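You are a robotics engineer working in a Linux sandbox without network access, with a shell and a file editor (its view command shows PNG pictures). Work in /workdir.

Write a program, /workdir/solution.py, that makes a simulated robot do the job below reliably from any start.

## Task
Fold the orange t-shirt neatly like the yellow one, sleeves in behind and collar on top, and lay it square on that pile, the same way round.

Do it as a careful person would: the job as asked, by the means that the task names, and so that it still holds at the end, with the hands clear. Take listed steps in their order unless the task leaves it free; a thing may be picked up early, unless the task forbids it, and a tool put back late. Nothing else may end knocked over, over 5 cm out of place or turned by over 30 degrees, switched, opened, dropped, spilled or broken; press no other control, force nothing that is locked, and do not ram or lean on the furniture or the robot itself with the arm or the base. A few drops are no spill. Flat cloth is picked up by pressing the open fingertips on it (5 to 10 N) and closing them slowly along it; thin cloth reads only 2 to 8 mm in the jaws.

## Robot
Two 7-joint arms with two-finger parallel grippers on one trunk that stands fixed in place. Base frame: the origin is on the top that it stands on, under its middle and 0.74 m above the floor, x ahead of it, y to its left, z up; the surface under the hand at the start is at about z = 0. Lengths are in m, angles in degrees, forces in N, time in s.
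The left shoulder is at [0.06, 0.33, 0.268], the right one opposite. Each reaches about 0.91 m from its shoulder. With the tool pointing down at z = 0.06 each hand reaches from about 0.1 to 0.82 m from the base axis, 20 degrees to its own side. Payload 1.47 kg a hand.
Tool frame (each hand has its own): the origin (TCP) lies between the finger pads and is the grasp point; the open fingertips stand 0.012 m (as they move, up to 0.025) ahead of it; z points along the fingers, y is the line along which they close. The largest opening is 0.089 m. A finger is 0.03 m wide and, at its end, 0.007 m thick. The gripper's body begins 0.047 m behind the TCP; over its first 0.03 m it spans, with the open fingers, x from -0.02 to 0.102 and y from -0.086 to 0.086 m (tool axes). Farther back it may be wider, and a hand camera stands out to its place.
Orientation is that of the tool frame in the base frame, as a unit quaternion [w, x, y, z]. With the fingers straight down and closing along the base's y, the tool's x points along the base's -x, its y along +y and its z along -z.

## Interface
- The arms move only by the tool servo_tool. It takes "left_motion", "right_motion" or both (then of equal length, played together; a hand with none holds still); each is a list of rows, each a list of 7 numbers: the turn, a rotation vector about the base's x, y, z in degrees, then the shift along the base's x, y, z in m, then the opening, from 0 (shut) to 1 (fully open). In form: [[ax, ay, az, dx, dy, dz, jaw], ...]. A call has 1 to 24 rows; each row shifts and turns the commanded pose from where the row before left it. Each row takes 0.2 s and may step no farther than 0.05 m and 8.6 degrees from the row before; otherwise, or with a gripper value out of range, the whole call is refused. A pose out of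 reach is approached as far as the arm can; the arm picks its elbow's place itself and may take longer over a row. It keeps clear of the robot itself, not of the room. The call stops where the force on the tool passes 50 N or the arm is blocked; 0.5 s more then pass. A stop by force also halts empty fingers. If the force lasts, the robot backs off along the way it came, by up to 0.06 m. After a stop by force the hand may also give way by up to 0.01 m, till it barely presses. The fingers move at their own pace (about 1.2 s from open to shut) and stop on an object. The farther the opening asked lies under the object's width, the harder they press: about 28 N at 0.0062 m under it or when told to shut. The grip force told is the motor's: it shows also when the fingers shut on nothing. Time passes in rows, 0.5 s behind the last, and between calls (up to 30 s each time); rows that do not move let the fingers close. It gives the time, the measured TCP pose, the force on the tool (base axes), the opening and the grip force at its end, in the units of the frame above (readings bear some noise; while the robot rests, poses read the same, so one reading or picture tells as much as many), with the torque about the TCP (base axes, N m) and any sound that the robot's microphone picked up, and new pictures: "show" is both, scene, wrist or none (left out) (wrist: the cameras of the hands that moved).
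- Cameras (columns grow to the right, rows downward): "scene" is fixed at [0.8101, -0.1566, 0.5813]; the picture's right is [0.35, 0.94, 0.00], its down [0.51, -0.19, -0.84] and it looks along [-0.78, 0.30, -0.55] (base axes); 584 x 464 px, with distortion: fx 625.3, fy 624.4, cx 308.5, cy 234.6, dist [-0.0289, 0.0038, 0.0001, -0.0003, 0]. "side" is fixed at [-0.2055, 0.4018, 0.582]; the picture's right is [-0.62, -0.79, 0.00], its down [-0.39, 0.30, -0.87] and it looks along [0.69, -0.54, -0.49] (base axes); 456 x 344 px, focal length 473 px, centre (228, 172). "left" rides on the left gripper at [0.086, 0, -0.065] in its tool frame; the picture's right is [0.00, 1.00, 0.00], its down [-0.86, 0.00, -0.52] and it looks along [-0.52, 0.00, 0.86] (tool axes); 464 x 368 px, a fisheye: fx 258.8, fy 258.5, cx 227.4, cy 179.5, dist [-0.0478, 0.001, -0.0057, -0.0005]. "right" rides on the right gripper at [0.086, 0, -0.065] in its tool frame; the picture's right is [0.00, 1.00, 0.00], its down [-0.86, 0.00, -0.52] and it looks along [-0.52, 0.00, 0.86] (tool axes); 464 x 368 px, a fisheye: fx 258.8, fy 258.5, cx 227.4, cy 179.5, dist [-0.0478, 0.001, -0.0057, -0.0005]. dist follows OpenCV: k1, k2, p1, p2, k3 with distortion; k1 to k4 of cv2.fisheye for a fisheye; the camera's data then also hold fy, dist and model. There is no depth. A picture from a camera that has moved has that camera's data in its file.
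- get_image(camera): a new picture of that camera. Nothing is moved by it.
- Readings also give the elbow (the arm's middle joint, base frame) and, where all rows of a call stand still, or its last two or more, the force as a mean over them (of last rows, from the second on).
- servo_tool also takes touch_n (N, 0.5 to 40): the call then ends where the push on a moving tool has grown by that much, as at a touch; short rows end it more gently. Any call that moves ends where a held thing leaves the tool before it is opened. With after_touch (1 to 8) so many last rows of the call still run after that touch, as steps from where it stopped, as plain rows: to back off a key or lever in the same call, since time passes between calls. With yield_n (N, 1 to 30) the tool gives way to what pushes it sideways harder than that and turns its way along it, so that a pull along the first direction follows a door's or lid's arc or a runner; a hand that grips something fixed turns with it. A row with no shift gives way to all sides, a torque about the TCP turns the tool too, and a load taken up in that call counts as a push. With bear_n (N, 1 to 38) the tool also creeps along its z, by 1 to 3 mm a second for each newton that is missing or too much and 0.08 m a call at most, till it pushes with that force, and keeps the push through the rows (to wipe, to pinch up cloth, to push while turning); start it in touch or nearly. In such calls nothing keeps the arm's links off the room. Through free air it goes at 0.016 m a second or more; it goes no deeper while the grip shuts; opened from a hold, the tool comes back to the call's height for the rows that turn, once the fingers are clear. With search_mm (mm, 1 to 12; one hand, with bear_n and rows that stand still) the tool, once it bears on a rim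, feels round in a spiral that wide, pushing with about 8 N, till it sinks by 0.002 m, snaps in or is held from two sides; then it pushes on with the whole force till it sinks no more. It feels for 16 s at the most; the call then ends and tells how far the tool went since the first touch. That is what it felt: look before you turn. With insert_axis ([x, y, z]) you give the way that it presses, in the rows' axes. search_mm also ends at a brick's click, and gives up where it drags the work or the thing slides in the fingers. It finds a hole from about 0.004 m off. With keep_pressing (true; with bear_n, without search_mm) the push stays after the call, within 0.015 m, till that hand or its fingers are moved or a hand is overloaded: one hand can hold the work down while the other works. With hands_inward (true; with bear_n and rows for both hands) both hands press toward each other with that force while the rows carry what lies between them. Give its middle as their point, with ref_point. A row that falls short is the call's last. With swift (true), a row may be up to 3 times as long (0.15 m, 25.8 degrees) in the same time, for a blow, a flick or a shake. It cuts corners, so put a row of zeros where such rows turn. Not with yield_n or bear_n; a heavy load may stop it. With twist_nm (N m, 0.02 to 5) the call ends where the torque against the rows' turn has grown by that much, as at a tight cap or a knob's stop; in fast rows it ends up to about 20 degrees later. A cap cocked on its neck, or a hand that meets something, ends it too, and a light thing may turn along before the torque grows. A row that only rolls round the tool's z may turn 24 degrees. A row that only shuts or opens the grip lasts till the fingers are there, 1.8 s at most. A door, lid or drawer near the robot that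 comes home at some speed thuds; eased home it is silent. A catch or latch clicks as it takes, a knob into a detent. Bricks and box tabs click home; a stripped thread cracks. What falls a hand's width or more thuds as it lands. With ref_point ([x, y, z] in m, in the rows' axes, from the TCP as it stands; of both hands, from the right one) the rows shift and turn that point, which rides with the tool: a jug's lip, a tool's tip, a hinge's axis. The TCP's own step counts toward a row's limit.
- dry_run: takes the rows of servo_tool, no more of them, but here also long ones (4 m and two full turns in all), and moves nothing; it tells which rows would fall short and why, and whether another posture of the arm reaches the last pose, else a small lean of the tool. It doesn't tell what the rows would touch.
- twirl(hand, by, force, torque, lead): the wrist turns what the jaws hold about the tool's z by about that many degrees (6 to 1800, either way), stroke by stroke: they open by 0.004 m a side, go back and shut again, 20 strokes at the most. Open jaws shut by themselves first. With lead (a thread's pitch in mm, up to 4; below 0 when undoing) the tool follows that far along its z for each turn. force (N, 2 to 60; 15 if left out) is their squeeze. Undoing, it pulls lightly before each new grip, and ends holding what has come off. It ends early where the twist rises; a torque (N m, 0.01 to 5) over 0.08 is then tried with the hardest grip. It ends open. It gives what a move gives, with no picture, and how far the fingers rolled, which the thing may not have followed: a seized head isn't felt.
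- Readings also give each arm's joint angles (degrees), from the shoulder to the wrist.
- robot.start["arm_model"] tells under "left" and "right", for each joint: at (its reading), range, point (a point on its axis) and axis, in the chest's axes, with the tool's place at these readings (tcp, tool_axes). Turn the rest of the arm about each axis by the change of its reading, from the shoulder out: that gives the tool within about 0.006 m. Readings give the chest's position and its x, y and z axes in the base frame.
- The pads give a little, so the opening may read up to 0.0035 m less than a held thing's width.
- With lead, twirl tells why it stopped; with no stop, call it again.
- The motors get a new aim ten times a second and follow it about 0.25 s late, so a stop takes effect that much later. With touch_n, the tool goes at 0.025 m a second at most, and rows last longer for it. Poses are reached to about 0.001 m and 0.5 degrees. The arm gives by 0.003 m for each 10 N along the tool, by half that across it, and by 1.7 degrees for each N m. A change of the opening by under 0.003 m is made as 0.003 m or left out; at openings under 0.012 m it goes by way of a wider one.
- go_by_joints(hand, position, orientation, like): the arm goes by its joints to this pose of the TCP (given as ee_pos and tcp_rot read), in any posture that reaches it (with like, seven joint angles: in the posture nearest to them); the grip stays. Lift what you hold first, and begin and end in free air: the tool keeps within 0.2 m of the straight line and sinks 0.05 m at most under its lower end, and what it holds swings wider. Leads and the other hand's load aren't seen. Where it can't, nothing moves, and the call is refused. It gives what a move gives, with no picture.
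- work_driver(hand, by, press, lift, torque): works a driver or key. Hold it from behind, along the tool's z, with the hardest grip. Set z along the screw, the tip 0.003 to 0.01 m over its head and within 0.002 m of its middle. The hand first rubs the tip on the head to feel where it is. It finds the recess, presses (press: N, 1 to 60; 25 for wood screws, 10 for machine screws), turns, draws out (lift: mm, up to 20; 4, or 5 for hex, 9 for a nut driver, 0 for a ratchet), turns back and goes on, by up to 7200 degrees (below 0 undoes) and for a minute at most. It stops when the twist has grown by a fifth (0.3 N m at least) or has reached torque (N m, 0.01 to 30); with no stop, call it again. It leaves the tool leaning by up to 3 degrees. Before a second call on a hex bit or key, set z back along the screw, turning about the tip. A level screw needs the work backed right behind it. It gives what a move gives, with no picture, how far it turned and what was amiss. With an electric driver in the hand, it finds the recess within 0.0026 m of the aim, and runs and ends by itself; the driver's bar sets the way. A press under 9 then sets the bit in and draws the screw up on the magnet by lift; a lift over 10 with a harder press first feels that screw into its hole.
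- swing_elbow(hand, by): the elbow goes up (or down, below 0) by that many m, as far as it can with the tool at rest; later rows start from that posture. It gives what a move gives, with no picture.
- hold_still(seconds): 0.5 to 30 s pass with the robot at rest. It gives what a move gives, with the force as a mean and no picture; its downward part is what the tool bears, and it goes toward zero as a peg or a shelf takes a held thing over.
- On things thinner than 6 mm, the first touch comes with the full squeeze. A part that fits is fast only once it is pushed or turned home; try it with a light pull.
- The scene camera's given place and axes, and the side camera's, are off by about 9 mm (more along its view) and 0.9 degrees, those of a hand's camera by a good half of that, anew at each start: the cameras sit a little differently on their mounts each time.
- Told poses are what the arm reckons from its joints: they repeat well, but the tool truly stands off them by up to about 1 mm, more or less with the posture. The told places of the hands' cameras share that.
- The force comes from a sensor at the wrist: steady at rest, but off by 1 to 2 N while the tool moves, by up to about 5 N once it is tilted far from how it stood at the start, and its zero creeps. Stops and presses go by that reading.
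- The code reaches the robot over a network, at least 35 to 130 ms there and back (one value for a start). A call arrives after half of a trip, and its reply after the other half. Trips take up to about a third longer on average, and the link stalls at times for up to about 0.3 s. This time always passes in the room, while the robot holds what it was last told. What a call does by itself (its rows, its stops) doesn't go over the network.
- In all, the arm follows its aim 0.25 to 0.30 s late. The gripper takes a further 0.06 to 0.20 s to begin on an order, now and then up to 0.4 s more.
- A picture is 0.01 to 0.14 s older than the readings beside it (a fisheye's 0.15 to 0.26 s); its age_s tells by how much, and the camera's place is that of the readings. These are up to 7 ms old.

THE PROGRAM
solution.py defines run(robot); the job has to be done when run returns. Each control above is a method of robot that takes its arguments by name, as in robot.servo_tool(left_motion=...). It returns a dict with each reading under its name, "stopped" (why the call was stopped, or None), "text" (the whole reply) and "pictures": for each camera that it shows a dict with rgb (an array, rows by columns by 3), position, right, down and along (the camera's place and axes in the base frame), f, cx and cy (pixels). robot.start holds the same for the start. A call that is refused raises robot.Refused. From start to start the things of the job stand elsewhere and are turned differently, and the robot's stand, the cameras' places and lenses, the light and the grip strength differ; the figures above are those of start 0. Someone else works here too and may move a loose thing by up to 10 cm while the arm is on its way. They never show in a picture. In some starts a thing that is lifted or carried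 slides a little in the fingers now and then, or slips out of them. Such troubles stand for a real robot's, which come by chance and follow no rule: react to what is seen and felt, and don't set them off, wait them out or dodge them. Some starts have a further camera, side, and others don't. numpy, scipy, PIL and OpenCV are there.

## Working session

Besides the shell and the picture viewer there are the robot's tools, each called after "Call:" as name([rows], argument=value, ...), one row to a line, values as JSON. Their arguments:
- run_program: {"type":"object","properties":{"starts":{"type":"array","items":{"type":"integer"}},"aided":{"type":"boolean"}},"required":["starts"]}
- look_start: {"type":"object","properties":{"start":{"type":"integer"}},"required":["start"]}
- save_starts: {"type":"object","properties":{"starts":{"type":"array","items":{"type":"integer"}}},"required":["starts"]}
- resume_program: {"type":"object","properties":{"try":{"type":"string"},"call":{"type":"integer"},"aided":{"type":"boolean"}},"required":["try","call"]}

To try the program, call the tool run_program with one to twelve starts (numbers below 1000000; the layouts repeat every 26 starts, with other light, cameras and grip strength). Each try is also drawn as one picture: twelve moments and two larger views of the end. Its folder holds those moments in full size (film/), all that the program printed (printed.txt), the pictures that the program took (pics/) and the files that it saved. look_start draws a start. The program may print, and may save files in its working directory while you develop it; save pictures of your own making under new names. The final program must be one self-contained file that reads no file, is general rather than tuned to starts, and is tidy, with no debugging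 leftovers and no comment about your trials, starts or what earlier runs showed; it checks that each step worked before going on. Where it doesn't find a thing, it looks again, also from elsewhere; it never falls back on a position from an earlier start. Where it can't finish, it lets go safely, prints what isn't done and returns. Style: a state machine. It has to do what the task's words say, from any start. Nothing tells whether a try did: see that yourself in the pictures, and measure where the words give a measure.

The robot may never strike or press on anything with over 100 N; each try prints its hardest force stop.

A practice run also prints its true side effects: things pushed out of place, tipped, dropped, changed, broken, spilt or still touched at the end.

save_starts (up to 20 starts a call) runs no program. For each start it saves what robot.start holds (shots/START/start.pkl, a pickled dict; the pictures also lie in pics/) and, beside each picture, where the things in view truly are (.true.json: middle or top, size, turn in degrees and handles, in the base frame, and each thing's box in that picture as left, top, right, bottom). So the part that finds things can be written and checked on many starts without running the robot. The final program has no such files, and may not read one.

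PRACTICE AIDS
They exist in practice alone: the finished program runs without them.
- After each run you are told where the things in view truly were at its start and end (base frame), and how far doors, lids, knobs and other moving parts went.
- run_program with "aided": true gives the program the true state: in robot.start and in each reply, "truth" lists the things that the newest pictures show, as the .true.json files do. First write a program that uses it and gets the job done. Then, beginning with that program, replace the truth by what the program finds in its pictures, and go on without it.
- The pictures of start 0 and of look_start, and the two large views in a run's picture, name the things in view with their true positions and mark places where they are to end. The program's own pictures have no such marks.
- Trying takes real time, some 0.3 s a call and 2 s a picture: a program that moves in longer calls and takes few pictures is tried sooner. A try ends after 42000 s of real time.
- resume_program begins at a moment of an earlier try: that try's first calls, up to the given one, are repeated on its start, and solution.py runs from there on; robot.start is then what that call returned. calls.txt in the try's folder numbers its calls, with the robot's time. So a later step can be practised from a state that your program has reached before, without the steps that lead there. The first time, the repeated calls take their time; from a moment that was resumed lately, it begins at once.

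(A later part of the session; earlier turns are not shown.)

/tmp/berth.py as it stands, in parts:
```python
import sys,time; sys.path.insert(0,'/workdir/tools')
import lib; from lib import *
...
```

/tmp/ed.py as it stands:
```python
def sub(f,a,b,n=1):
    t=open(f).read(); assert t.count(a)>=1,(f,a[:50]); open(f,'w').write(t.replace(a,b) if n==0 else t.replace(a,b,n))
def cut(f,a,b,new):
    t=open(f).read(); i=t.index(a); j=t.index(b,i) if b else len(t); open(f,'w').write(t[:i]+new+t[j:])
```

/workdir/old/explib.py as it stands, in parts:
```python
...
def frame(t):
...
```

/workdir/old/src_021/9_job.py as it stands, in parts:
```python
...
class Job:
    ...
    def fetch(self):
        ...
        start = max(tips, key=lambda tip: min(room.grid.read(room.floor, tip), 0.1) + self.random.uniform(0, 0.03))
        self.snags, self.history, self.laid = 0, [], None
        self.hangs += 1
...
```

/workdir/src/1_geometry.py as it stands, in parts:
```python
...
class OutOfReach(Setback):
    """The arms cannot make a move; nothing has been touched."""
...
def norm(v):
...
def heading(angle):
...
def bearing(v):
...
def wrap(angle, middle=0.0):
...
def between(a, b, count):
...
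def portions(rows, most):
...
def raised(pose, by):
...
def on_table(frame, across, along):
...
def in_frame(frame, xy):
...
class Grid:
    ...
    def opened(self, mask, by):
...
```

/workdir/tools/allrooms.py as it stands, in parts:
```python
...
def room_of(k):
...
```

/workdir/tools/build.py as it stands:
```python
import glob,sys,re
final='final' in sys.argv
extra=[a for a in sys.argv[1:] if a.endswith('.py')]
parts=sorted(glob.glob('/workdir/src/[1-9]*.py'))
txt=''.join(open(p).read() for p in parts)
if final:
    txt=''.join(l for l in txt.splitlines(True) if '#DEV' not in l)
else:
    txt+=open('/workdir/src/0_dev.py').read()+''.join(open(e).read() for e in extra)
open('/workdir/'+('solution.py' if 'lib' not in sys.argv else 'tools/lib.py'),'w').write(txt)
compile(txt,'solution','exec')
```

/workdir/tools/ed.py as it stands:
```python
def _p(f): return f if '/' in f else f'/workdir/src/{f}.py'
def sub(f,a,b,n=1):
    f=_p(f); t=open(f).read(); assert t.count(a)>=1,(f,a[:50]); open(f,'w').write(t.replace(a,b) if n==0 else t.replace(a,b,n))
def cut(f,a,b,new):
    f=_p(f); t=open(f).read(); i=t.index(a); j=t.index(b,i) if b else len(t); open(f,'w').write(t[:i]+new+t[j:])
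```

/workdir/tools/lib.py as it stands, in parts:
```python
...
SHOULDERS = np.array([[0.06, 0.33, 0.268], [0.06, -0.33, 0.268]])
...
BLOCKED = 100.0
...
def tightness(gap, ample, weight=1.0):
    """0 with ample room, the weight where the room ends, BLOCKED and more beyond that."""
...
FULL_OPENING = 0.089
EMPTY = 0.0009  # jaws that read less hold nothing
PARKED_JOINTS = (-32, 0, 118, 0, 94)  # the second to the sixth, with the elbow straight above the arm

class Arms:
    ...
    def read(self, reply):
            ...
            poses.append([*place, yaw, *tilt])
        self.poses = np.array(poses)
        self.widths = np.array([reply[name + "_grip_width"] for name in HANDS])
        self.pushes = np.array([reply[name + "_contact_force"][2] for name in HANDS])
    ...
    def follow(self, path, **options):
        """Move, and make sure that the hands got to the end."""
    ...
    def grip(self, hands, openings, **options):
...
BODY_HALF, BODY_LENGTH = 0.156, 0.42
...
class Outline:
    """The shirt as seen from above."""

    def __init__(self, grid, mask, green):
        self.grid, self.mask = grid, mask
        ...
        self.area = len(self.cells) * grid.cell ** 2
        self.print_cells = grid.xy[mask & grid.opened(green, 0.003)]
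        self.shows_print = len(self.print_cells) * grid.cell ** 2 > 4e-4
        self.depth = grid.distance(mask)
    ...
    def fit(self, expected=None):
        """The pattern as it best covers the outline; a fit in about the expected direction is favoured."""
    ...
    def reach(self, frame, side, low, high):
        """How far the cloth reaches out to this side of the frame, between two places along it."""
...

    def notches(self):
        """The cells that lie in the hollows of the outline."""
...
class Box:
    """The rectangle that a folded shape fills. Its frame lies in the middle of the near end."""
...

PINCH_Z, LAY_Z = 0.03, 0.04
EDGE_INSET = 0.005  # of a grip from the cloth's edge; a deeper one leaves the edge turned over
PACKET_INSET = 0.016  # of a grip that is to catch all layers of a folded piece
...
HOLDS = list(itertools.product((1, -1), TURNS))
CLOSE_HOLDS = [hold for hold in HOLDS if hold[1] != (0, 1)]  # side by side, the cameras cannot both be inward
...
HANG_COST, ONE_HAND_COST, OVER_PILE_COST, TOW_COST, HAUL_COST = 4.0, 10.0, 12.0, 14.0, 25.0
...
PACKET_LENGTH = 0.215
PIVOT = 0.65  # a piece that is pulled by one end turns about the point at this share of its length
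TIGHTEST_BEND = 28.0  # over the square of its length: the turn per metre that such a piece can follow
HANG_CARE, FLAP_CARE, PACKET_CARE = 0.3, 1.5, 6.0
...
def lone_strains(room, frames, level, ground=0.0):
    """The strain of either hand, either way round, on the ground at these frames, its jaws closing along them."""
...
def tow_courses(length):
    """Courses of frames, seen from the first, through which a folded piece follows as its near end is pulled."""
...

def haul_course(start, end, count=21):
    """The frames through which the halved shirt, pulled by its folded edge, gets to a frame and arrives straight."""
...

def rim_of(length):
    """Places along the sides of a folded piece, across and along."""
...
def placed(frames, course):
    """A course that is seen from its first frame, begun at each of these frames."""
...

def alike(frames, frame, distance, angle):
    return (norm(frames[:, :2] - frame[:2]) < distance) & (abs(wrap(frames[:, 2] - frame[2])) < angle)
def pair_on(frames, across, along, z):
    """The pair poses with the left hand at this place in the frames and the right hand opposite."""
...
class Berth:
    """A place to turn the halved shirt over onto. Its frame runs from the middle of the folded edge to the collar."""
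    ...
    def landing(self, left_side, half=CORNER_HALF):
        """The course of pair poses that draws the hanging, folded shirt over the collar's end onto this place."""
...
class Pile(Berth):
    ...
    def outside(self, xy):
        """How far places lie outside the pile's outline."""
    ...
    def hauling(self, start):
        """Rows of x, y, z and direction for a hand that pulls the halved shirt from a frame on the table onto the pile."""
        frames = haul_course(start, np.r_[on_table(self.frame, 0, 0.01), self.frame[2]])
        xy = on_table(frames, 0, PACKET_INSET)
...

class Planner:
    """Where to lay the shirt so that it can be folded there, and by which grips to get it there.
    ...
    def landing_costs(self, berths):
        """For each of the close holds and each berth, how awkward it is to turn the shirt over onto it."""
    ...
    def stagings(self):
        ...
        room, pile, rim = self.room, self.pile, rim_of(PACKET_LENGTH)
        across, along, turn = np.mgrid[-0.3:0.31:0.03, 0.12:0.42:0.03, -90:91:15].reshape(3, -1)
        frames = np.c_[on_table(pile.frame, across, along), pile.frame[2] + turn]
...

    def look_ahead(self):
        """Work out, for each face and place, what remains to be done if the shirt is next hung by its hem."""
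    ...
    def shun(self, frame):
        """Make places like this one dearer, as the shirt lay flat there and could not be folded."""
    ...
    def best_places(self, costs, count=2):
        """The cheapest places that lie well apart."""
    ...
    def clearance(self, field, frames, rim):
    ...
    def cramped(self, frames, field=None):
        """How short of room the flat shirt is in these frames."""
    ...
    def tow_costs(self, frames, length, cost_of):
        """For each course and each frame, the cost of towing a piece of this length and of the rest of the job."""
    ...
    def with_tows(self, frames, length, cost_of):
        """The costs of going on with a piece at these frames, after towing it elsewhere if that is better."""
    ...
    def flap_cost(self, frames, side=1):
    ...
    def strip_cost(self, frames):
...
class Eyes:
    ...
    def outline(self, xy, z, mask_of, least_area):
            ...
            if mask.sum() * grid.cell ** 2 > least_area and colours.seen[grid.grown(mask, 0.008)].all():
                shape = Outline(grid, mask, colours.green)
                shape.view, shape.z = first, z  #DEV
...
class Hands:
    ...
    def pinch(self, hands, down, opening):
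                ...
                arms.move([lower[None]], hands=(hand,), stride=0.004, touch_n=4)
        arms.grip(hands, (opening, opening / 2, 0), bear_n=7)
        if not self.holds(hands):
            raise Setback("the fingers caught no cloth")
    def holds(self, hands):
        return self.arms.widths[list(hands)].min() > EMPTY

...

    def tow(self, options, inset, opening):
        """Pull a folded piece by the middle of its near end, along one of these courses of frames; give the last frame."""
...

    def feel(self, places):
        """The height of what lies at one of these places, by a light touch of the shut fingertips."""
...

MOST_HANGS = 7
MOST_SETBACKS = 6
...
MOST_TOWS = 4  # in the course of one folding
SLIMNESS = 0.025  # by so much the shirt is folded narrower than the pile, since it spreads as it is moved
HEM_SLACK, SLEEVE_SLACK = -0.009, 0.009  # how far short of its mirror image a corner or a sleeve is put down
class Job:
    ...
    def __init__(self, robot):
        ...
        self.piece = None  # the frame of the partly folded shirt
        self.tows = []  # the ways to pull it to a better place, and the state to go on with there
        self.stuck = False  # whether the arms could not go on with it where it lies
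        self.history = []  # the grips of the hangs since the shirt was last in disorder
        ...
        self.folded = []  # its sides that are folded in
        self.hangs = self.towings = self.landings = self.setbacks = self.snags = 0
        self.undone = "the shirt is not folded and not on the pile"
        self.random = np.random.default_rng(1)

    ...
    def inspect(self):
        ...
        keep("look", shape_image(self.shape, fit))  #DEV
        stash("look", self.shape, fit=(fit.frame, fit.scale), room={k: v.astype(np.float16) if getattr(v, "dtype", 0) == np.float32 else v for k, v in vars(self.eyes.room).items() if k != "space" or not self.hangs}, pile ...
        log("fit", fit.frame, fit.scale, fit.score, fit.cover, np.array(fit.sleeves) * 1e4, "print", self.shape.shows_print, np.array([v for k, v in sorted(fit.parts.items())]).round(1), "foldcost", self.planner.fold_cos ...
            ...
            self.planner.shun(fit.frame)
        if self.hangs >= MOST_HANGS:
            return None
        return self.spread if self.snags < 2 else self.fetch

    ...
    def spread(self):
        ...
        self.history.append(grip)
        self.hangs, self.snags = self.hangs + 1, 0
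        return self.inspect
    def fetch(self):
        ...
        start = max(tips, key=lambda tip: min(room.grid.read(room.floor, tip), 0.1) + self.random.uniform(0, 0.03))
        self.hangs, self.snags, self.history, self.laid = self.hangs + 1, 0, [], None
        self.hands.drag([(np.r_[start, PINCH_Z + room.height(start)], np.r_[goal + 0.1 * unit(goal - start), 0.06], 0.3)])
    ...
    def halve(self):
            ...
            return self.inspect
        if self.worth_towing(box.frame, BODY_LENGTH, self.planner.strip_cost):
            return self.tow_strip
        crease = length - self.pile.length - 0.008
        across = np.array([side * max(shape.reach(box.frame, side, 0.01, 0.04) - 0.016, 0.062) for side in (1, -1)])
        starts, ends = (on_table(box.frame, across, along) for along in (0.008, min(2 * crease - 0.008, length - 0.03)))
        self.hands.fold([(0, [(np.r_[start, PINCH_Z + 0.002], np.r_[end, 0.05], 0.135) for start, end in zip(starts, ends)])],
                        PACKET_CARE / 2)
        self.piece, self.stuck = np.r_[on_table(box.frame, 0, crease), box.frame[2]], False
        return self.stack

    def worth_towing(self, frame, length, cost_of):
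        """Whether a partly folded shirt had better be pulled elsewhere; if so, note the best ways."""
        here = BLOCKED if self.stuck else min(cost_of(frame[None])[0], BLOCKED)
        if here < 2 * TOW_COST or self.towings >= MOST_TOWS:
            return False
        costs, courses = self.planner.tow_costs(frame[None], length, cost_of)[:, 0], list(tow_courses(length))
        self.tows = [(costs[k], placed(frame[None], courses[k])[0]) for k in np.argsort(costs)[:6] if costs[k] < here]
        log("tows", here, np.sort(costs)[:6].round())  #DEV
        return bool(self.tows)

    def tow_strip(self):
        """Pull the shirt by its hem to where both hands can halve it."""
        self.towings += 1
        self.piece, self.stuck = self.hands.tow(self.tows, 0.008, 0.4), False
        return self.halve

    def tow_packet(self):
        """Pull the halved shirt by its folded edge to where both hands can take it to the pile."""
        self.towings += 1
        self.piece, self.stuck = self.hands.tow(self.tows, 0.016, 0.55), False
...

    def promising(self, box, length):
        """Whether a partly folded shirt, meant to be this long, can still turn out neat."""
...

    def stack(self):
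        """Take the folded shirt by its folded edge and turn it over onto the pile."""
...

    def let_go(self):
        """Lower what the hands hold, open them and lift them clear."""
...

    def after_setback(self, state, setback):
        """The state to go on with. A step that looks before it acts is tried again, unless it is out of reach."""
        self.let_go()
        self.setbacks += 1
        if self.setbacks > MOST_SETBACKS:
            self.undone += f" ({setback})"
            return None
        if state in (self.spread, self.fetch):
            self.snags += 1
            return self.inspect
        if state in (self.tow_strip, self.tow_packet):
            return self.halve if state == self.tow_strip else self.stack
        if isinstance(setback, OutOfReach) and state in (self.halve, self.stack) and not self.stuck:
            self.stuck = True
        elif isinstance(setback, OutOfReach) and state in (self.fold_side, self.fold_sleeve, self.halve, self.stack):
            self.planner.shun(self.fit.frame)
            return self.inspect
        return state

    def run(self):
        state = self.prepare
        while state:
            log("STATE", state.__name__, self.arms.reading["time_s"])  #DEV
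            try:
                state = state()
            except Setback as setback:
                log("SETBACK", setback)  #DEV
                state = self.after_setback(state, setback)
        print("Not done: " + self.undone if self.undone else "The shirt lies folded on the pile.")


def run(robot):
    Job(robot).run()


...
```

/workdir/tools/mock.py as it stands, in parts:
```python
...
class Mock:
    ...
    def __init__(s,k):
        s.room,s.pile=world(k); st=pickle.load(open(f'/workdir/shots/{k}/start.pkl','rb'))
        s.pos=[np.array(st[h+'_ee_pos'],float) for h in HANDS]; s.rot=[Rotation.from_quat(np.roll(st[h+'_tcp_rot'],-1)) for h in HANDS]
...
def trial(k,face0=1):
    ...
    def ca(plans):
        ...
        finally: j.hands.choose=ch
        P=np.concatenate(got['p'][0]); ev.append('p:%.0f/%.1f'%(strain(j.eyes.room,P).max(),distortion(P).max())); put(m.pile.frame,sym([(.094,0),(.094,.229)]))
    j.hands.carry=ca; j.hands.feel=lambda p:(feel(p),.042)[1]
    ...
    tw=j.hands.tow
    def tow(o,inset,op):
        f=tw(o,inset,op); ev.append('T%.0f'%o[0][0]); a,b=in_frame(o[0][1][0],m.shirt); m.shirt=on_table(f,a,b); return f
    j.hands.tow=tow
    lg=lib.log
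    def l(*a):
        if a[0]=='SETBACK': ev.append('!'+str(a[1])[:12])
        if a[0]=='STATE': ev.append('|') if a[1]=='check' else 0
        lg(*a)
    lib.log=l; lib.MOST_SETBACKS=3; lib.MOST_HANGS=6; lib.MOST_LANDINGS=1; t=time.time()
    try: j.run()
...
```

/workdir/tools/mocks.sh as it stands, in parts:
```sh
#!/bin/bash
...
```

View /workdir/view/a.png

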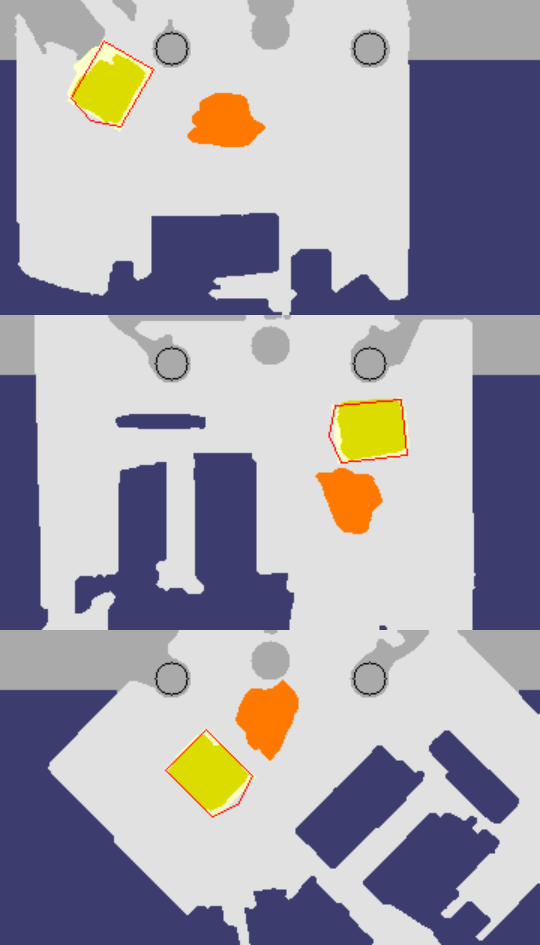

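```bash
cd /workdir; cat > /tmp/e2.py <<'E'
import sys; sys.path.insert(0,'/workdir/tools')
from ed import *
P='6_plan'
cut(P,'def haul_course','def rim_of','''def haul_courses(starts, end, count=25):
    """The frames through which the halved shirt, pulled by its folded edge, gets to a frame and arrives straight."""
    starts, lever = np.atleast_2d(starts), PIVOT * PACKET_LENGTH
    first, last = on_table(starts, 0, lever), on_table(end, 0, lever)
    span = norm(last - first)[:, None] * (1 + (wrap(starts[:, 2:] - end[2]) / 200) ** 2)
    knots = [first, first - 0.3 * span * heading(starts[:, 2]), *(last + back * span * heading(end[2]) for back in (0.45, 0.2, 0))]
    curve, times = interpolate.BPoly(np.array(knots)[:, None], (0, 1)), np.linspace(0, 1, count)
    directions = wrap(bearing(-curve(times, 1)), starts[:, 2])
    return np.dstack([curve(times) - lever * heading(directions), directions]).swapaxes(0, 1)


def sharpness(courses):
    """The sharpest bend of each haul, as a share of what the shirt can follow."""
    travels = norm(np.diff(on_table(courses, 0, PIVOT * PACKET_LENGTH), axis=1))
    return (abs(np.diff(courses[..., 2])) / travels).max(1) * PACKET_LENGTH ** 2 / TIGHTEST_BEND


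''')
sub(P,'''frames = haul_course(start, np.r_[on_table(self.frame, 0, 0.01), self.frame[2]])''','''frames = haul_courses(start, np.r_[on_table(self.frame, 0, 0.01), self.frame[2]])[0]''')
cut(P,'''        across, along, turn = np.mgrid[-0.3''','''    def look_ahead''','''        across, along, turn = np.mgrid[-0.48:0.49:0.03, 0.12:0.46:0.03, -135:136:15].reshape(3, -1)
        frames = np.c_[on_table(pile.frame, across, along), pile.frame[2] + turn]
        courses = haul_courses(frames, pile.frame)
        gaps = self.clearance(room.bare, courses[:, ::4].reshape(-1, 3), rim).reshape(len(frames), -1).min(1)
        costs = (HAUL_COST + 6 * sharpness(courses) + abs(turn) / 10 + 20 * pile.outside(frames[:, :2])
                 + tightness(gaps + 0.005, 0.03, 3))
        usable = ((costs < BLOCKED) & (sharpness(courses) < 1) & (self.clearance(room.floor, frames, rim) > 0.01)
                  & (pile.outside(frames[:, :2]) > 0.05) & (norm(frames[:, None, :2] - SHOULDERS[:, :2]) < 0.85).all(1))
        last = lone_strains(room, pile.frame[None], 0.0, pile.top)
        for part in portions(np.flatnonzero(usable)[np.argsort(costs[usable])][:600], 60) if usable.any() else ():
            berths = [Berth(frame, pile.length, 0.0) for frame in frames[part]]
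            by_holds = self.landing_costs(berths) + costs[part] + np.maximum(lone_strains(room, frames[part], 1.0), last).min(1)
            if by_holds.min() < BLOCKED:
                return [(by_holds[:, k], berths[k]) for k in np.unique(by_holds.argmin(1)) if by_holds[:, k].min() < BLOCKED]
        return []

''')
E
python /tmp/e2.py && python tools/build.py lib; OMP_NUM_THREADS=1 python /tmp/berth.py 4 2 3 9 15 16 20 23 21 0 | cut -c1-250
```

```text
4 pile [  0.08  -0.47 -30.03] direct [900. 900. 900. 900.] 0.6s (0.30 0.30 120: 57) (0.30 0.30 135: 58)
2 pile [ 0.17 -0.43  4.47] direct [4. 8. 8. 8.] 1.3s (0.12 0.30 75: 47) (0.18 0.30 75: 46) (0.12 0.30 90: 48) (0.15 0.30 90: 49) (0.21 0.30 90: 48) (0.45 0.27 45: 48)
3 pile [ 0.18 -0.3  10.47] direct [4. 7. 8. 8.] 1.9s (0.18 0.30 60: 45) (0.15 0.27 60: 44) (0.09 0.30 75: 46) (0.15 0.30 75: 48)
9 pile [ 0.28 -0.29  0.33] direct [  1.   2.   2. 900.] 0.3s 
15 pile [  0.28  -0.05 -23.  ] direct [  1.   2.   3. 900.] 2.4s (-0.00 0.33 -75: 44)
16 pile [  0.44   0.42 171.25] direct [ 7. 10. 10. 13.] 0.4s 
20 pile [ 0.26 -0.2  12.37] direct [1. 3. 4. 9.] 0.4s (-0.09 0.36 -135: 59)
23 pile [  0.19  -0.29 -28.62] direct [  5.   5.   6. 900.] 0.5s (0.03 0.30 45: 40)
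21 pile [  0.26   0.54 -73.47] direct [  7.   7.  13. 900.] 1.1s (-0.00 0.30 0: 32) (-0.00 0.30 15: 32) (-0.00 0.33 15: 33)
0 pile [ 0.29 -0.39 19.48] direct [ 4.  6.  6. 10.] 1.4s (0.15 0.30 60: 43) (0.18 0.30 60: 43) (0.15 0.27 60: 44) (0.24 0.27 45: 43) (0.42 0.30 30: 43)
```

```bash
cd /workdir; cat > /tmp/e3.py <<'E'
import sys; sys.path.insert(0,'/workdir/tools')
from ed import *
H='8_hands'; J='9_job'; P='6_plan'
cut(H,'    def tow(self','    def feel','''    def tow(self, options):
        """Pull a folded piece by the middle of its near end, and give its frame there.

        An option is a cost and rows of x, y, z and the direction in which the piece lies behind the hand.
        """
        courses = [(cost, np.r_[between(raised(rows[0], 0.05), raised(rows[0], -0.005), 3), rows]) for cost, rows in options]
        hand, (down, along), rows = self.alone(courses, np.r_[1, 1, 1, np.linspace(1, 0, len(options[0][1]))])
        log("tow", hand, rows[3], rows[-1])  #DEV
        self.pinch((hand,), down, 0.55)
        self.put_down((hand,), along, -heading(rows[-1, 3]), stride=0.012)
        return np.r_[rows[-1, :2] - PACKET_INSET * heading(rows[-1, 3]), rows[-1, 3]]

''')
sub(H,'''        arms.grip(hands, (opening, opening / 2, 0), bear_n=7)
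        if not self.holds(hands):''','''        for _ in range(2):
            arms.grip(hands, (opening, opening / 2, 0), bear_n=7)
            if arms.widths[list(hands)].max() < THICKEST:
                break
        if not self.holds(hands):''')
sub(H,'''        return self.arms.widths[list(hands)].min() > EMPTY''','''        return all(EMPTY < width < THICKEST for width in self.arms.widths[list(hands)])''')
sub('3_arms','''EMPTY = 0.0009  # jaws that read less hold nothing
''','''EMPTY, THICKEST = 0.0009, 0.022  # jaws that hold cloth read between these
''')
sub(P,'''def alike(''','''def towing(frames):
    """Rows of x, y, z and direction for a hand that pulls a folded piece over the table through these frames."""
    return np.c_[on_table(frames, 0, PACKET_INSET), np.full(len(frames), TOW_Z), frames[:, 2]]


def alike(''')
sub(P,'PINCH_Z, LAY_Z = 0.03, 0.04','PINCH_Z, TOW_Z, LAY_Z = 0.03, 0.037, 0.04')
cut(P,'''        frames = haul_courses(start, np.r_''','class Planner','''        rows = towing(haul_courses(start, np.r_[on_table(self.frame, 0, 0.01), self.frame[2]])[0])
        travel = np.r_[0, np.cumsum(norm(np.diff(rows[:, :2], axis=0)))]
        edge = travel[np.argmax(self.outside(rows[:, :2]) < 0)]
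        rows[:, 2] = np.interp(travel, (max(edge - 0.07, 0), max(edge - 0.03, 0.02), edge + 0.04, edge + 0.1),
                               (TOW_Z, self.top + 0.055, self.top + 0.055, self.top + 0.036))
        return rows


''')
cut(J,'MOST_HANGS = 7','SLIMNESS','''TIME_LIMIT = 4000.0
TIME_TO_REDO = 900.0
MOST_SETBACKS = 12  # in a row
MOST_TOWS = 4  # in the course of one folding
NOT_BEGUN = "the shirt is not folded and not on the pile"
''')
sub(J,'''        self.tows = []  # the ways to pull it to a better place, and the state to go on with there
''','''        self.tows, self.after_tow = [], None  # the ways to pull it to a better place, and the state to go on with there
''')
sub(J,'''        self.hangs = self.towings = self.landings = self.setbacks = self.snags = 0
        self.undone = "the shirt is not folded and not on the pile"
''','''        self.towings = self.setbacks = self.snags = 0
        self.undone = NOT_BEGUN
''')
sub(J,'if k != "space" or not self.hangs}','if k != "space" or not before}')
sub(J,'''        if self.hangs >= MOST_HANGS:
            return None
''','''        if self.arms.time > TIME_LIMIT:
            return None
''')
sub(J,'self.hangs, self.snags = self.hangs + 1, 0','self.setbacks = self.snags = 0')
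sub(J,'self.hangs, self.snags, self.history, self.laid = self.hangs + 1, 0, [], None','self.snags, self.history, self.laid = 0, [], None')
sub('3_arms','''        self.poses = np.array(poses)
''','''        self.poses, self.time = np.array(poses), reply["time_s"]
''')
cut(J,'''        if self.worth_towing(box.frame, BODY_LENGTH''','''    def promising''','''        if self.worth_towing(box.frame, BODY_LENGTH, self.planner.strip_cost):
            self.after_tow = self.halve
            return self.tow
        crease = length - self.pile.length - 0.008
        across = np.array([side * max(shape.reach(box.frame, side, 0.01, 0.04) - 0.016, 0.062) for side in (1, -1)])
        starts = on_table(box.frame, across, [max(shape.begins(box.frame, place), 0) + 0.008 for place in across])
        ends = starts + (min(2 * crease - 0.008, length - 0.03) - 0.008) * heading(box.frame[2])
        self.hands.fold([(doubt, [(np.r_[start, PINCH_Z + 0.002], np.r_[end, 0.05], height) for start, end in zip(starts, ends)])
                         for doubt, height in ((0, 0.135), (10, 0.09))], PACKET_CARE / 2)
        self.piece, self.stuck, self.setbacks = np.r_[on_table(box.frame, 0, crease), box.frame[2]], False, 0
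        return self.stack

    def worth_towing(self, frame, length, cost_of):
        """Whether a partly folded shirt had better be pulled elsewhere; if so, note the best ways."""
        here = BLOCKED if self.stuck else min(cost_of(frame[None])[0], BLOCKED)
        if here < 2 * TOW_COST or self.towings >= MOST_TOWS:
            return False
        costs, courses = self.planner.tow_costs(frame[None], length, cost_of)[:, 0], list(tow_courses(length))
        self.tows = [(costs[k], towing(placed(frame[None], courses[k])[0])) for k in np.argsort(costs)[:6] if costs[k] < here]
        log("tows", here, np.sort(costs)[:6].round())  #DEV
        return bool(self.tows)

    def tow(self):
        """Pull the partly folded shirt by its near end to where both hands can go on with it."""
        self.towings += 1
        self.piece, self.stuck = self.hands.tow(self.tows), False
        return self.after_tow

''')
cut(J,'''    def stack(self):''','''    def let_go''','''    def packet(self):
        """Look at the room and at the halved shirt again, and give the rectangle that it fills."""
        self.take_stock()
        shape = self.eyes.shirt(on_table(self.piece, 0, 0.11), 0.012)
        box = Box(shape, self.piece[2], 25)
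        log("packet", box.frame, box.width, box.length, box.fill, box.proud)  #DEV
        keep("packet", shape_image(shape, box=box))  #DEV
        stash("packet", shape, frame=self.piece)  #DEV
        return box

    def stack(self):
        """Take the folded shirt by its folded edge and turn it over: onto the pile, or else onto the table near it."""
        box, planner = self.packet(), self.planner
        if not self.promising(box, self.pile.length):
            return self.inspect
        if self.worth_towing(box.frame, PACKET_LENGTH, planner.packet_cost):
            self.after_tow = self.stack
            return self.tow
        half = max(box.width / 2 - 0.016, 0.062)
        for costs, berth in sorted(planner.berths, key=lambda option: planner.pick_cost(box.frame[None], option[0])[0])[:3]:
            plans = []
            for cost, (side, turns) in zip(costs, CLOSE_HOLDS):
                pick, course = pair_on(box.frame, side * half, PACKET_INSET, PINCH_Z + 0.006), berth.landing(-side, half)
                plans.append(self.hands.hanging(min(cost, BLOCKED) / 2, pick, pair_on(box.frame, side * half, 0.09, course[0, 2]),
                                                course, turns))
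            try:
                self.hands.carry(plans)
            except OutOfReach:
                continue
            self.piece, self.setbacks = berth.frame, 0
            return self.check if isinstance(berth, Pile) else self.haul
        raise OutOfReach("the arms cannot bring the folded shirt to the pile")

    def haul(self):
        """Pull the shirt, which now lies the right way up, from the table onto the pile."""
        box = self.packet()
        if not self.promising(box, self.pile.length) or sharpness(haul_courses(box.frame, self.pile.frame))[0] > 2.5:
            return self.inspect
        self.hands.tow([(0, self.pile.hauling(box.frame))])
        return self.check

    def flaws(self):
        """What may be wrong with the shirt on the pile, each as a share of what passes as neat."""
        pile = self.pile
        shape = self.eyes.shirt(pile.middle, pile.top + 0.01)
        box = Box(shape, pile.frame[2])
        across, along = in_frame(pile.frame, shape.rim)
        beyond = np.array([along.max() - pile.length, across.max() - pile.width / 2, -along.min(), -across.min() - pile.width / 2])
        motif = np.array(in_frame(box.frame, shape.print_cells if shape.shows_print else shape.cells))
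        astray = pile.outside(shape.yellow_cells)
        log("result", np.array(in_frame(self.pile.frame, box.frame[:2])), wrap(box.frame[2] - self.pile.frame[2]), box.width, box.length, box.fill, box.proud, "beyond", beyond, "motif", (motif[0].min() + motif[0].max()) / 2, motif[1].mean(), "astray", astray[astray < 0.12].max(initial=0))  #DEV
        keep("result", shape_image(shape, box=self.pile))  #DEV
        stash("result", shape, pile=dict(frame=pile.frame, width=pile.width, length=pile.length))  #DEV
        return {"it stands out over the pile": beyond.max() / 0.014,
                "it lies short of the pile's edge": -(beyond - np.maximum(box.proud - pile.box.proud, 0)).min() / 0.022,
                "its size is not the pile's": abs(beyond[:2] + beyond[2:]).max() / 0.021,
                "a part of it sticks out": (box.proud - (0.004, 0, 0, 0)).max() / 0.014,
                "it is not square": max(abs(wrap(box.frame[2] - pile.frame[2])) / 5, (1 - box.fill) / 0.05),
                "its front is not on top": 2.0 * (not shape.shows_print),
                "its collar is not in the middle": max(motif[1].mean() / 0.08, abs(motif[0].min() + motif[0].max()) / 0.04),
                "the pile has been moved from under it": astray[astray < 0.12].max(initial=0) / 0.025}

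    def check(self):
        """Measure the shirt against the pile under it. If it is not neat, begin again while that is likely to do better."""
        flaws = self.flaws()
        self.undone = "; ".join(flaw for flaw, share in flaws.items() if share > 1)
        log("verdict", self.undone or "NEAT", np.array(list(flaws.values())).round(2))  #DEV
        spare = TIME_LIMIT - self.arms.time
        if spare < TIME_TO_REDO or max(flaws.values()) <= np.interp(spare / TIME_TO_REDO, (1, 2.5), (1.3, 1)):
            return None
        self.undone = NOT_BEGUN
        return self.inspect

''')
cut(J,'''    def after_setback''','''def run(robot)''','''    def after_setback(self, state, setback):
        """The state to go on with. A step that looks before it acts is tried again, unless that seems to be in vain."""
        self.let_go()
        self.setbacks += 1
        if self.setbacks > MOST_SETBACKS:
            self.undone += f" ({setback})"
            return None
        if state in (self.prepare, self.gauge, self.inspect):
            return state
        if state in (self.spread, self.fetch):
            self.snags += 1
            return self.inspect
        if state == self.tow:
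            return self.after_tow
        if isinstance(setback, OutOfReach) and state in (self.halve, self.stack) and not self.stuck:
            self.stuck = True
        elif isinstance(setback, OutOfReach) or self.setbacks > 3:
            self.planner.shun(self.fit.frame)
            return self.inspect
        return state

    def run(self):
        state = self.prepare
        while state:
            log("STATE", state.__name__, self.arms.time)  #DEV
            try:
                state = state()
            except (Setback, self.arms.robot.Refused, ValueError) as setback:  # the last, where a picture leaves nothing to measure
                log("SETBACK", setback, "" if isinstance(setback, Setback) else __import__("traceback").format_exc())  #DEV
                state = self.after_setback(state, setback)
        print("Not done: " + self.undone if self.undone else "The shirt lies folded on the pile.")


''')
S='5_shirt'
sub(S,'def __init__(self, grid, mask, green):','def __init__(self, grid, mask, colours):')
sub(S,'''        self.print_cells = grid.xy[mask & grid.opened(green, 0.003)]
''','''        self.print_cells = grid.xy[mask & grid.opened(colours.green, 0.003)]
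        self.yellow_cells = grid.xy[~mask & grid.opened(colours.yellow, 0.005)]
''')
sub(S,'''    def notches(self):''','''    def begins(self, frame, place):
        """How far along the frame the cloth begins, at this place across it."""
        across, along = in_frame(frame, self.rim)
        near = (abs(across - place) < 0.006) & (along < 0.03)
        return np.median(along[near]) - self.grid.cell / 2 if near.any() else 0.0

    def notches(self):''')
sub('7_eyes','Outline(grid, mask, colours.green)','Outline(grid, mask, colours)')
E
python /tmp/e3.py; grep -n "Outline(" tools/*.py /tmp/*.py | cut -c1-200; python - <<'E'
import sys; sys.path.insert(0,'/workdir/tools')
from ed import *
M='/workdir/tools/mock.py'
sub(M,"""put(m.pile.frame,sym([(.094,0),(.094,.229)]))""","""c=got['p'][1][3]; d=bearing((c[0]-c[-1])[:2]); fr=np.r_[c[-1,:2]-.026*heading(d),d]; put(fr,sym([(.094,0),(.094,.229)])); m.green=on_table(fr,np.array([.05,.05,-.05,-.05]),np.array([.01,.07,.07,.01]))""")
cut(M,"    def tow(o,inset,op):","    j.hands.tow=tow","""    def tow(o):
        f=tw(o); ev.append('T%.0f'%o[0][0]); r=o[0][1][0]; f0=np.r_[r[:2]-.016*heading(r[3]),r[3]]; m.shirt=on_table(f,*in_frame(f0,m.shirt))
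        if m.green is not None: m.green=on_table(f,*in_frame(f0,m.green))
        return f
""")
sub(M,"lib.MOST_SETBACKS=3; lib.MOST_HANGS=6; lib.MOST_LANDINGS=1;","lib.MOST_SETBACKS=3; lib.TIME_LIMIT=450;")
sub(M,"        if a[0]=='STATE':","        if a[0]=='verdict': ev.append(a[1][:30])\n        if a[0]=='STATE':")
sub(M,"s.room,s.pile=world(k);","s.room,s.pile=__import__('allrooms').room_of(k);")
E
python tools/build.py lib; time tools/mocks.sh 0 4 21 1
```

```text
tools/edges.py:8:    s=Outline(g,m,m&False); v=View(d['picture']); v.axes=d['axes']; s.view,s.z=v,d['z']; return s,d
tools/lib.py:1402:                shape = Outline(grid, mask, colours.green)
/tmp/e3.py:218:sub('7_eyes','Outline(grid, mask, colours.green)','Outline(grid, mask, colours)')
/tmp/fits.py:19:        sh=Outline(g,mask,mask*False); t=time.time(); fit=sh.fit(exp); t=time.time()-t
/tmp/hp.py:9:    j.eyes=E; j.hands=Hands(None,E); j.planner=Planner(r,pile); j.shape=Outline(g,m,v.from_above(g,.005).green); j.fit=j.shape.refined(*d['fit']); j.history=[]; j.snags=0; j.laid=None; j.
/tmp/near_solution.py:1079:                shape = Outline(grid, mask, colours.green)
/tmp/oldlib.py:1313:                shape = Outline(grid, mask, colours.green)
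/tmp/t2.py:13:        m=shirt_mask(g,c,g.xy[...,0]<.63); sh=Outline(g,m,c.green); t=time.time(); fit=sh.fit()
The shirt lies folded on the pile.
0 1 86s sim 191 t105:1 h150:1 f:1 f:1 h:2 p:1/0.0 | NEAT
4 1 94s sim 225 t150:0 h45:0 f:1 f:1 h:3 p:4/0.2 T0 | it lies short of the pile's ed
The shirt lies folded on the pile.
21 1 62s sim 289 t105:1 h210:4 h105:4 f:3 f:4 h:1 p:121/0.2 | NEAT
1 1 84s sim 483 t105:2 h15:9 h30:7 h75:3 h75:3 h75:3 h75:3 h75:3 h75:3 h75:3 h75:3 h75:3 h75:3
real	3m0.718s
user	5m16.678s
sys	0m3.178s
```

```bash
cd /workdir; grep -E "^(result|verdict|tow|packet|hang p)" /tmp/mock/4/log.txt | cut -c1-260; grep -E "^(fit|hang|pile)" /tmp/mock/1/log.txt | cut -c1-260 | head -20
```

```text
packet [  0.357   0.095 314.511] 0.189 0.209 0.994 [0.012 0.001 0.002 0.001]
hang packet pick [0.424 0.138 0.312 0.028] start [ 0.423 -0.103  0.263 14.835  0.079] end [ 0.487 -0.342  0.04  14.835  0.079] (1, 1)
packet [  0.493  -0.364 104.835] 0.187 0.225 1.001 [0.001 0.001 0.003 0.001]
tow 1 [  0.489  -0.349   0.037 104.835] [  0.106  -0.488   0.078 -30.165]
result [-0.005  0.023] 0.0 0.175 0.213 1.007 [0.002 0.002 0.001 0.002] beyond [ 0.003 -0.014 -0.022 -0.005] motif 0.0 0.038 astray 0.0
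verdict it lies short of the pile's edge [0.22 1.01 0.92 0.16 0.   0.   0.48 0.  ]
pile [0.291 0.192] -98.372 0.188 0.216 z 0.042 ends [122   0] fill 0.999 [0.008 0.001 0.002 0.001]
fit [  0.653   0.267 179.188] [0.997 0.993] 0.178 0.258 [0.2 0. ] print False [0.3 0.  0.  0.  0.  0.  0.7 0. ] foldcost 200.0
hang tips pick [0.642 0.193 0.434 0.123] start [  0.533   0.206   0.4   105.      0.125] end [  0.185   0.112   0.04  105.      0.125] (0, 1)
fit [  0.521   0.224 196.813] [0.94  0.997] 0.51 0.788 [0. 0.] print False [0.9 0.9 0.  0.  0.  0.  0.7 0.6] foldcost 200.0
hang hem pick [0.477 0.348 0.553 0.1  ] start [ 0.494  0.508  0.46  15.     0.14 ] end [ 0.603  0.102  0.04  15.     0.14 ] (1, 1)
fit [  0.608   0.084 104.946] [1.01  1.012] 0.973 0.981 [30.08 29.8 ] print False [1.  1.  0.9 0.9 1.  1.  1.  1. ] foldcost 124.347
hang hem pick [0.739 0.124 0.471 0.052] start [ 0.418  0.536  0.46  30.     0.14 ] end [ 0.628  0.172  0.04  30.     0.14 ] (1, 1)
fit [  0.636   0.156 119.956] [1.013 1.012] 0.969 0.982 [28.76 30.28] print False [1.  1.  0.9 0.9 1.  1.  1.  1. ] foldcost 192.124
hang hem pick [0.758 0.232 0.51  0.088] start [ 0.858  0.019  0.46  75.     0.14 ] end [ 0.452  0.128  0.04  75.     0.14 ] (1, 1)
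pile [0.291 0.192] -98.372 0.188 0.216 z 0.042 ends [122   0] fill 0.999 [0.008 0.001 0.002 0.001]
fit [  0.434   0.132 345.19 ] [1.009 1.013] 0.974 0.981 [30.88 29.  ] print True [1.  1.  0.9 0.9 1.  1.  1.  1. ] foldcost 274.977
hang hem pick [ 0.475  0.268  0.403 -0.002] start [ 0.858  0.019  0.46  75.     0.14 ] end [ 0.452  0.128  0.04  75.     0.14 ] (1, 1)
pile [0.291 0.192] -98.372 0.188 0.216 z 0.042 ends [122   0] fill 0.999 [0.008 0.001 0.002 0.001]
fit [  0.434   0.132 345.19 ] [1.009 1.013] 0.974 0.981 [30.88 29.  ] print True [1.  1.  0.9 0.9 1.  1.  1.  1. ] foldcost 274.977
hang hem pick [ 0.475  0.268  0.403 -0.002] start [ 0.858  0.019  0.46  75.     0.14 ] end [ 0.452  0.128  0.04  75.     0.14 ] (1, 1)
pile [0.291 0.192] -98.372 0.188 0.216 z 0.042 ends [122   0] fill 0.999 [0.008 0.001 0.002 0.001]
fit [  0.434   0.132 345.19 ] [1.009 1.013] 0.974 0.981 [30.88 29.  ] print True [1.  1.  0.9 0.9 1.  1.  1.  1. ] foldcost 274.977
hang hem pick [ 0.475  0.268  0.403 -0.002] start [ 0.858  0.019  0.46  75.     0.14 ] end [ 0.452  0.128  0.04  75.     0.14 ] (1, 1)
pile [0.291 0.192] -98.372 0.188 0.216 z 0.042 ends [122   0] fill 0.999 [0.008 0.001 0.002 0.001]
fit [  0.434   0.132 345.19 ] [1.009 1.013] 0.974 0.981 [30.88 29.  ] print True [1.  1.  0.9 0.9 1.  1.  1.  1. ] foldcost 274.977
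```

```bash
cd /workdir; cat > /tmp/steps.py <<'E'
import sys,time,pickle,os; sys.path.insert(0,'/workdir/tools')
import lib; from lib import *
from allrooms import room_of
from replan import draw
from sheet import sheet
def one(k):
    r,pile=room_of(k); t=time.time(); p=Planner(r,pile); t=time.time()-t; pickle.dump(p,open(f'/tmp/pl{k}.pkl','wb'))
    F=p.frames; lay=np.min([p.lay['hem',a,b] for a,b in HOLDS],0); ok=(p.cramped(F)<100)&(lay<100); G=F[ok]
    a,b=p.flap_cost(G),p.flap_cost(G,-1); s=p.strip_cost(G); st=p.with_tows(G,BODY_LENGTH,p.strip_cost)
    out=[f'{k} {t:.0f}s flat&lay {ok.sum()} flaps {((a<100)&(b<100)).sum()} strip {(s<100).sum()} +tow {(st<100).sum()} all {(p.fold[ok]<100).sum()} landings {p.landings.round()}']
    for d in np.unique(G[:,2]):
        m=G[:,2]==d; out.append(f'   dir {d:.0f}: n {m.sum()} f+ {(a[m]<100).sum()} f- {(b[m]<100).sum()} both {((a[m]<100)&(b[m]<100)).sum()} strip {(s[m]<100).sum()} tow {(st[m]<100).sum()} all {(p.fold[ok][m]<100).sum()} best {(p.fold+lay)[ok][m].min():.0f}')
    print('\n'.join(out),flush=True)
    return draw(r,pile,F[list(p.best_places(lay+p.fold,3))])
from multiprocessing import Pool
K=[int(a) for a in sys.argv[1:]]
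with Pool(2) as P: ims=P.map(one,K,1)
cv2.imwrite('/workdir/view/a.png',sheet(ims,4,390,K))
E
OMP_NUM_THREADS=1 python /tmp/steps.py 1 22 14 21
```

```text
22 17s flat&lay 146 flaps 80 strip 12 +tow 19 all 4 landings [894. 894. 894.   1. 894.   3.   7. 894. 894.   0.   0. 894.   7. 894.
 894. 894.]
   dir 0: n 2 f+ 2 f- 1 both 1 strip 0 tow 2 all 1 best 85
   dir 90: n 5 f+ 0 f- 4 both 0 strip 4 tow 4 all 0 best 353
   dir 105: n 10 f+ 2 f- 10 both 2 strip 5 tow 6 all 0 best 251
   dir 120: n 17 f+ 4 f- 17 both 4 strip 0 tow 2 all 0 best 243
   dir 135: n 6 f+ 0 f- 6 both 0 strip 0 tow 0 all 0 best 350
   dir 240: n 1 f+ 1 f- 0 both 0 strip 0 tow 0 all 0 best 225
   dir 255: n 9 f+ 5 f- 7 both 5 strip 1 tow 1 all 1 best 85
   dir 270: n 13 f+ 12 f- 12 both 11 strip 1 tow 1 all 0 best 150
   dir 285: n 14 f+ 14 f- 14 both 14 strip 1 tow 2 all 2 best 80
   dir 300: n 15 f+ 15 f- 14 both 14 strip 0 tow 0 all 0 best 175
   dir 315: n 13 f+ 13 f- 13 both 13 strip 0 tow 0 all 0 best 263
   dir 330: n 21 f+ 17 f- 9 both 9 strip 0 tow 0 all 0 best 152
   dir 345: n 20 f+ 16 f- 7 both 7 strip 0 tow 1 all 0 best 153
1 24s flat&lay 295 flaps 95 strip 131 +tow 169 all 56 landings [895. 895. 895.   0. 895.   1.   0. 895. 895.   4.   0. 895.   2. 895.
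 895. 895.]
   dir 0: n 17 f+ 15 f- 11 both 9 strip 0 tow 8 all 2 best 76
   dir 60: n 2 f+ 2 f- 2 both 2 strip 2 tow 2 all 2 best 69
   dir 75: n 11 f+ 3 f- 11 both 3 strip 11 tow 11 all 3 best 67
   dir 90: n 32 f+ 12 f- 24 both 4 strip 20 tow 20 all 1 best 65
   dir 105: n 38 f+ 19 f- 30 both 11 strip 20 tow 29 all 9 best 56
   dir 120: n 34 f+ 14 f- 22 both 6 strip 18 tow 23 all 5 best 59
   dir 135: n 8 f+ 3 f- 5 both 3 strip 2 tow 3 all 0 best 149
   dir 150: n 5 f+ 0 f- 0 both 0 strip 0 tow 1 all 0 best 255
   dir 165: n 1 f+ 0 f- 0 both 0 strip 0 tow 0 all 0 best 354
   dir 240: n 7 f+ 7 f- 0 both 0 strip 0 tow 2 all 0 best 364
   dir 255: n 17 f+ 15 f- 4 both 4 strip 10 tow 10 all 4 best 88
   dir 270: n 36 f+ 30 f- 23 both 17 strip 18 tow 20 all 10 best 69
   dir 285: n 37 f+ 26 f- 31 both 20 strip 16 tow 18 all 14 best 60
   dir 300: n 20 f+ 5 f- 19 both 5 strip 9 tow 15 all 3 best 76
   dir 315: n 5 f+ 4 f- 3 both 3 strip 5 tow 5 all 3 best 61
   dir 330: n 5 f+ 3 f- 2 both 0 strip 0 tow 1 all 0 best 145
   dir 345: n 20 f+ 18 f- 10 both 8 strip 0 tow 1 all 0 best 157
14 20s flat&lay 36 flaps 5 strip 12 +tow 13 all 4 landings [897.   3.   2.  48.  47.  48. 897. 897.  41.  44. 897.   1. 897.   2.
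   0. 897.]
   dir 0: n 1 f+ 0 f- 0 both 0 strip 0 tow 1 all 0 best 166
   dir 15: n 5 f+ 3 f- 0 both 0 strip 2 tow 2 all 0 best 151
   dir 105: n 4 f+ 4 f- 0 both 0 strip 1 tow 1 all 0 best 196
   dir 120: n 7 f+ 2 f- 1 both 0 strip 2 tow 2 all 0 best 153
   dir 135: n 1 f+ 1 f- 0 both 0 strip 1 tow 1 all 0 best 342
   dir 285: n 2 f+ 2 f- 1 both 1 strip 1 tow 1 all 1 best 66
   dir 300: n 5 f+ 4 f- 4 both 3 strip 2 tow 2 all 2 best 69
   dir 315: n 11 f+ 1 f- 9 both 1 strip 3 tow 3 all 1 best 58
21 23s flat&lay 316 flaps 102 strip 116 +tow 177 all 48 landings [893. 893. 893.  28. 893.  25.  28. 893. 893.   0.   0. 893.   6. 893.
 893. 893.]
   dir 0: n 26 f+ 21 f- 2 both 1 strip 10 tow 26 all 1 best 88
   dir 15: n 38 f+ 20 f- 20 both 13 strip 26 tow 35 all 13 best 64
   dir 30: n 28 f+ 6 f- 24 both 5 strip 21 tow 24 all 5 best 65
   dir 45: n 3 f+ 0 f- 3 both 0 strip 3 tow 3 all 0 best 335
   dir 75: n 2 f+ 1 f- 1 both 0 strip 2 tow 2 all 0 best 161
   dir 90: n 10 f+ 7 f- 9 both 6 strip 6 tow 6 all 3 best 71
   dir 105: n 16 f+ 14 f- 15 both 13 strip 5 tow 6 all 5 best 66
   dir 120: n 17 f+ 12 f- 9 both 7 strip 0 tow 0 all 0 best 157
   dir 135: n 9 f+ 4 f- 5 both 4 strip 2 tow 2 all 0 best 232
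   dir 180: n 6 f+ 4 f- 0 both 0 strip 3 tow 3 all 0 best 152
   dir 195: n 23 f+ 18 f- 14 both 12 strip 19 tow 19 all 12 best 37
   dir 210: n 9 f+ 2 f- 7 both 2 strip 7 tow 7 all 2 best 47
   dir 225: n 2 f+ 1 f- 2 both 1 strip 0 tow 0 all 0 best 167
   dir 240: n 2 f+ 2 f- 2 both 2 strip 0 tow 0 all 0 best 287
   dir 255: n 12 f+ 5 f- 6 both 5 strip 2 tow 3 all 0 best 140
   dir 270: n 12 f+ 9 f- 8 both 7 strip 1 tow 1 all 0 best 158
   dir 285: n 12 f+ 5 f- 10 both 3 strip 2 tow 4 all 1 best 79
   dir 300: n 11 f+ 6 f- 9 both 5 strip 2 tow 7 all 1 best 102
   dir 315: n 28 f+ 9 f- 18 both 5 strip 3 tow 6 all 2 best 82
   dir 330: n 30 f+ 17 f- 13 both 7 strip 0 tow 10 all 0 best 137
   dir 345: n 20 f+ 14 f- 7 both 4 strip 2 tow 13 all 3 best 95
```

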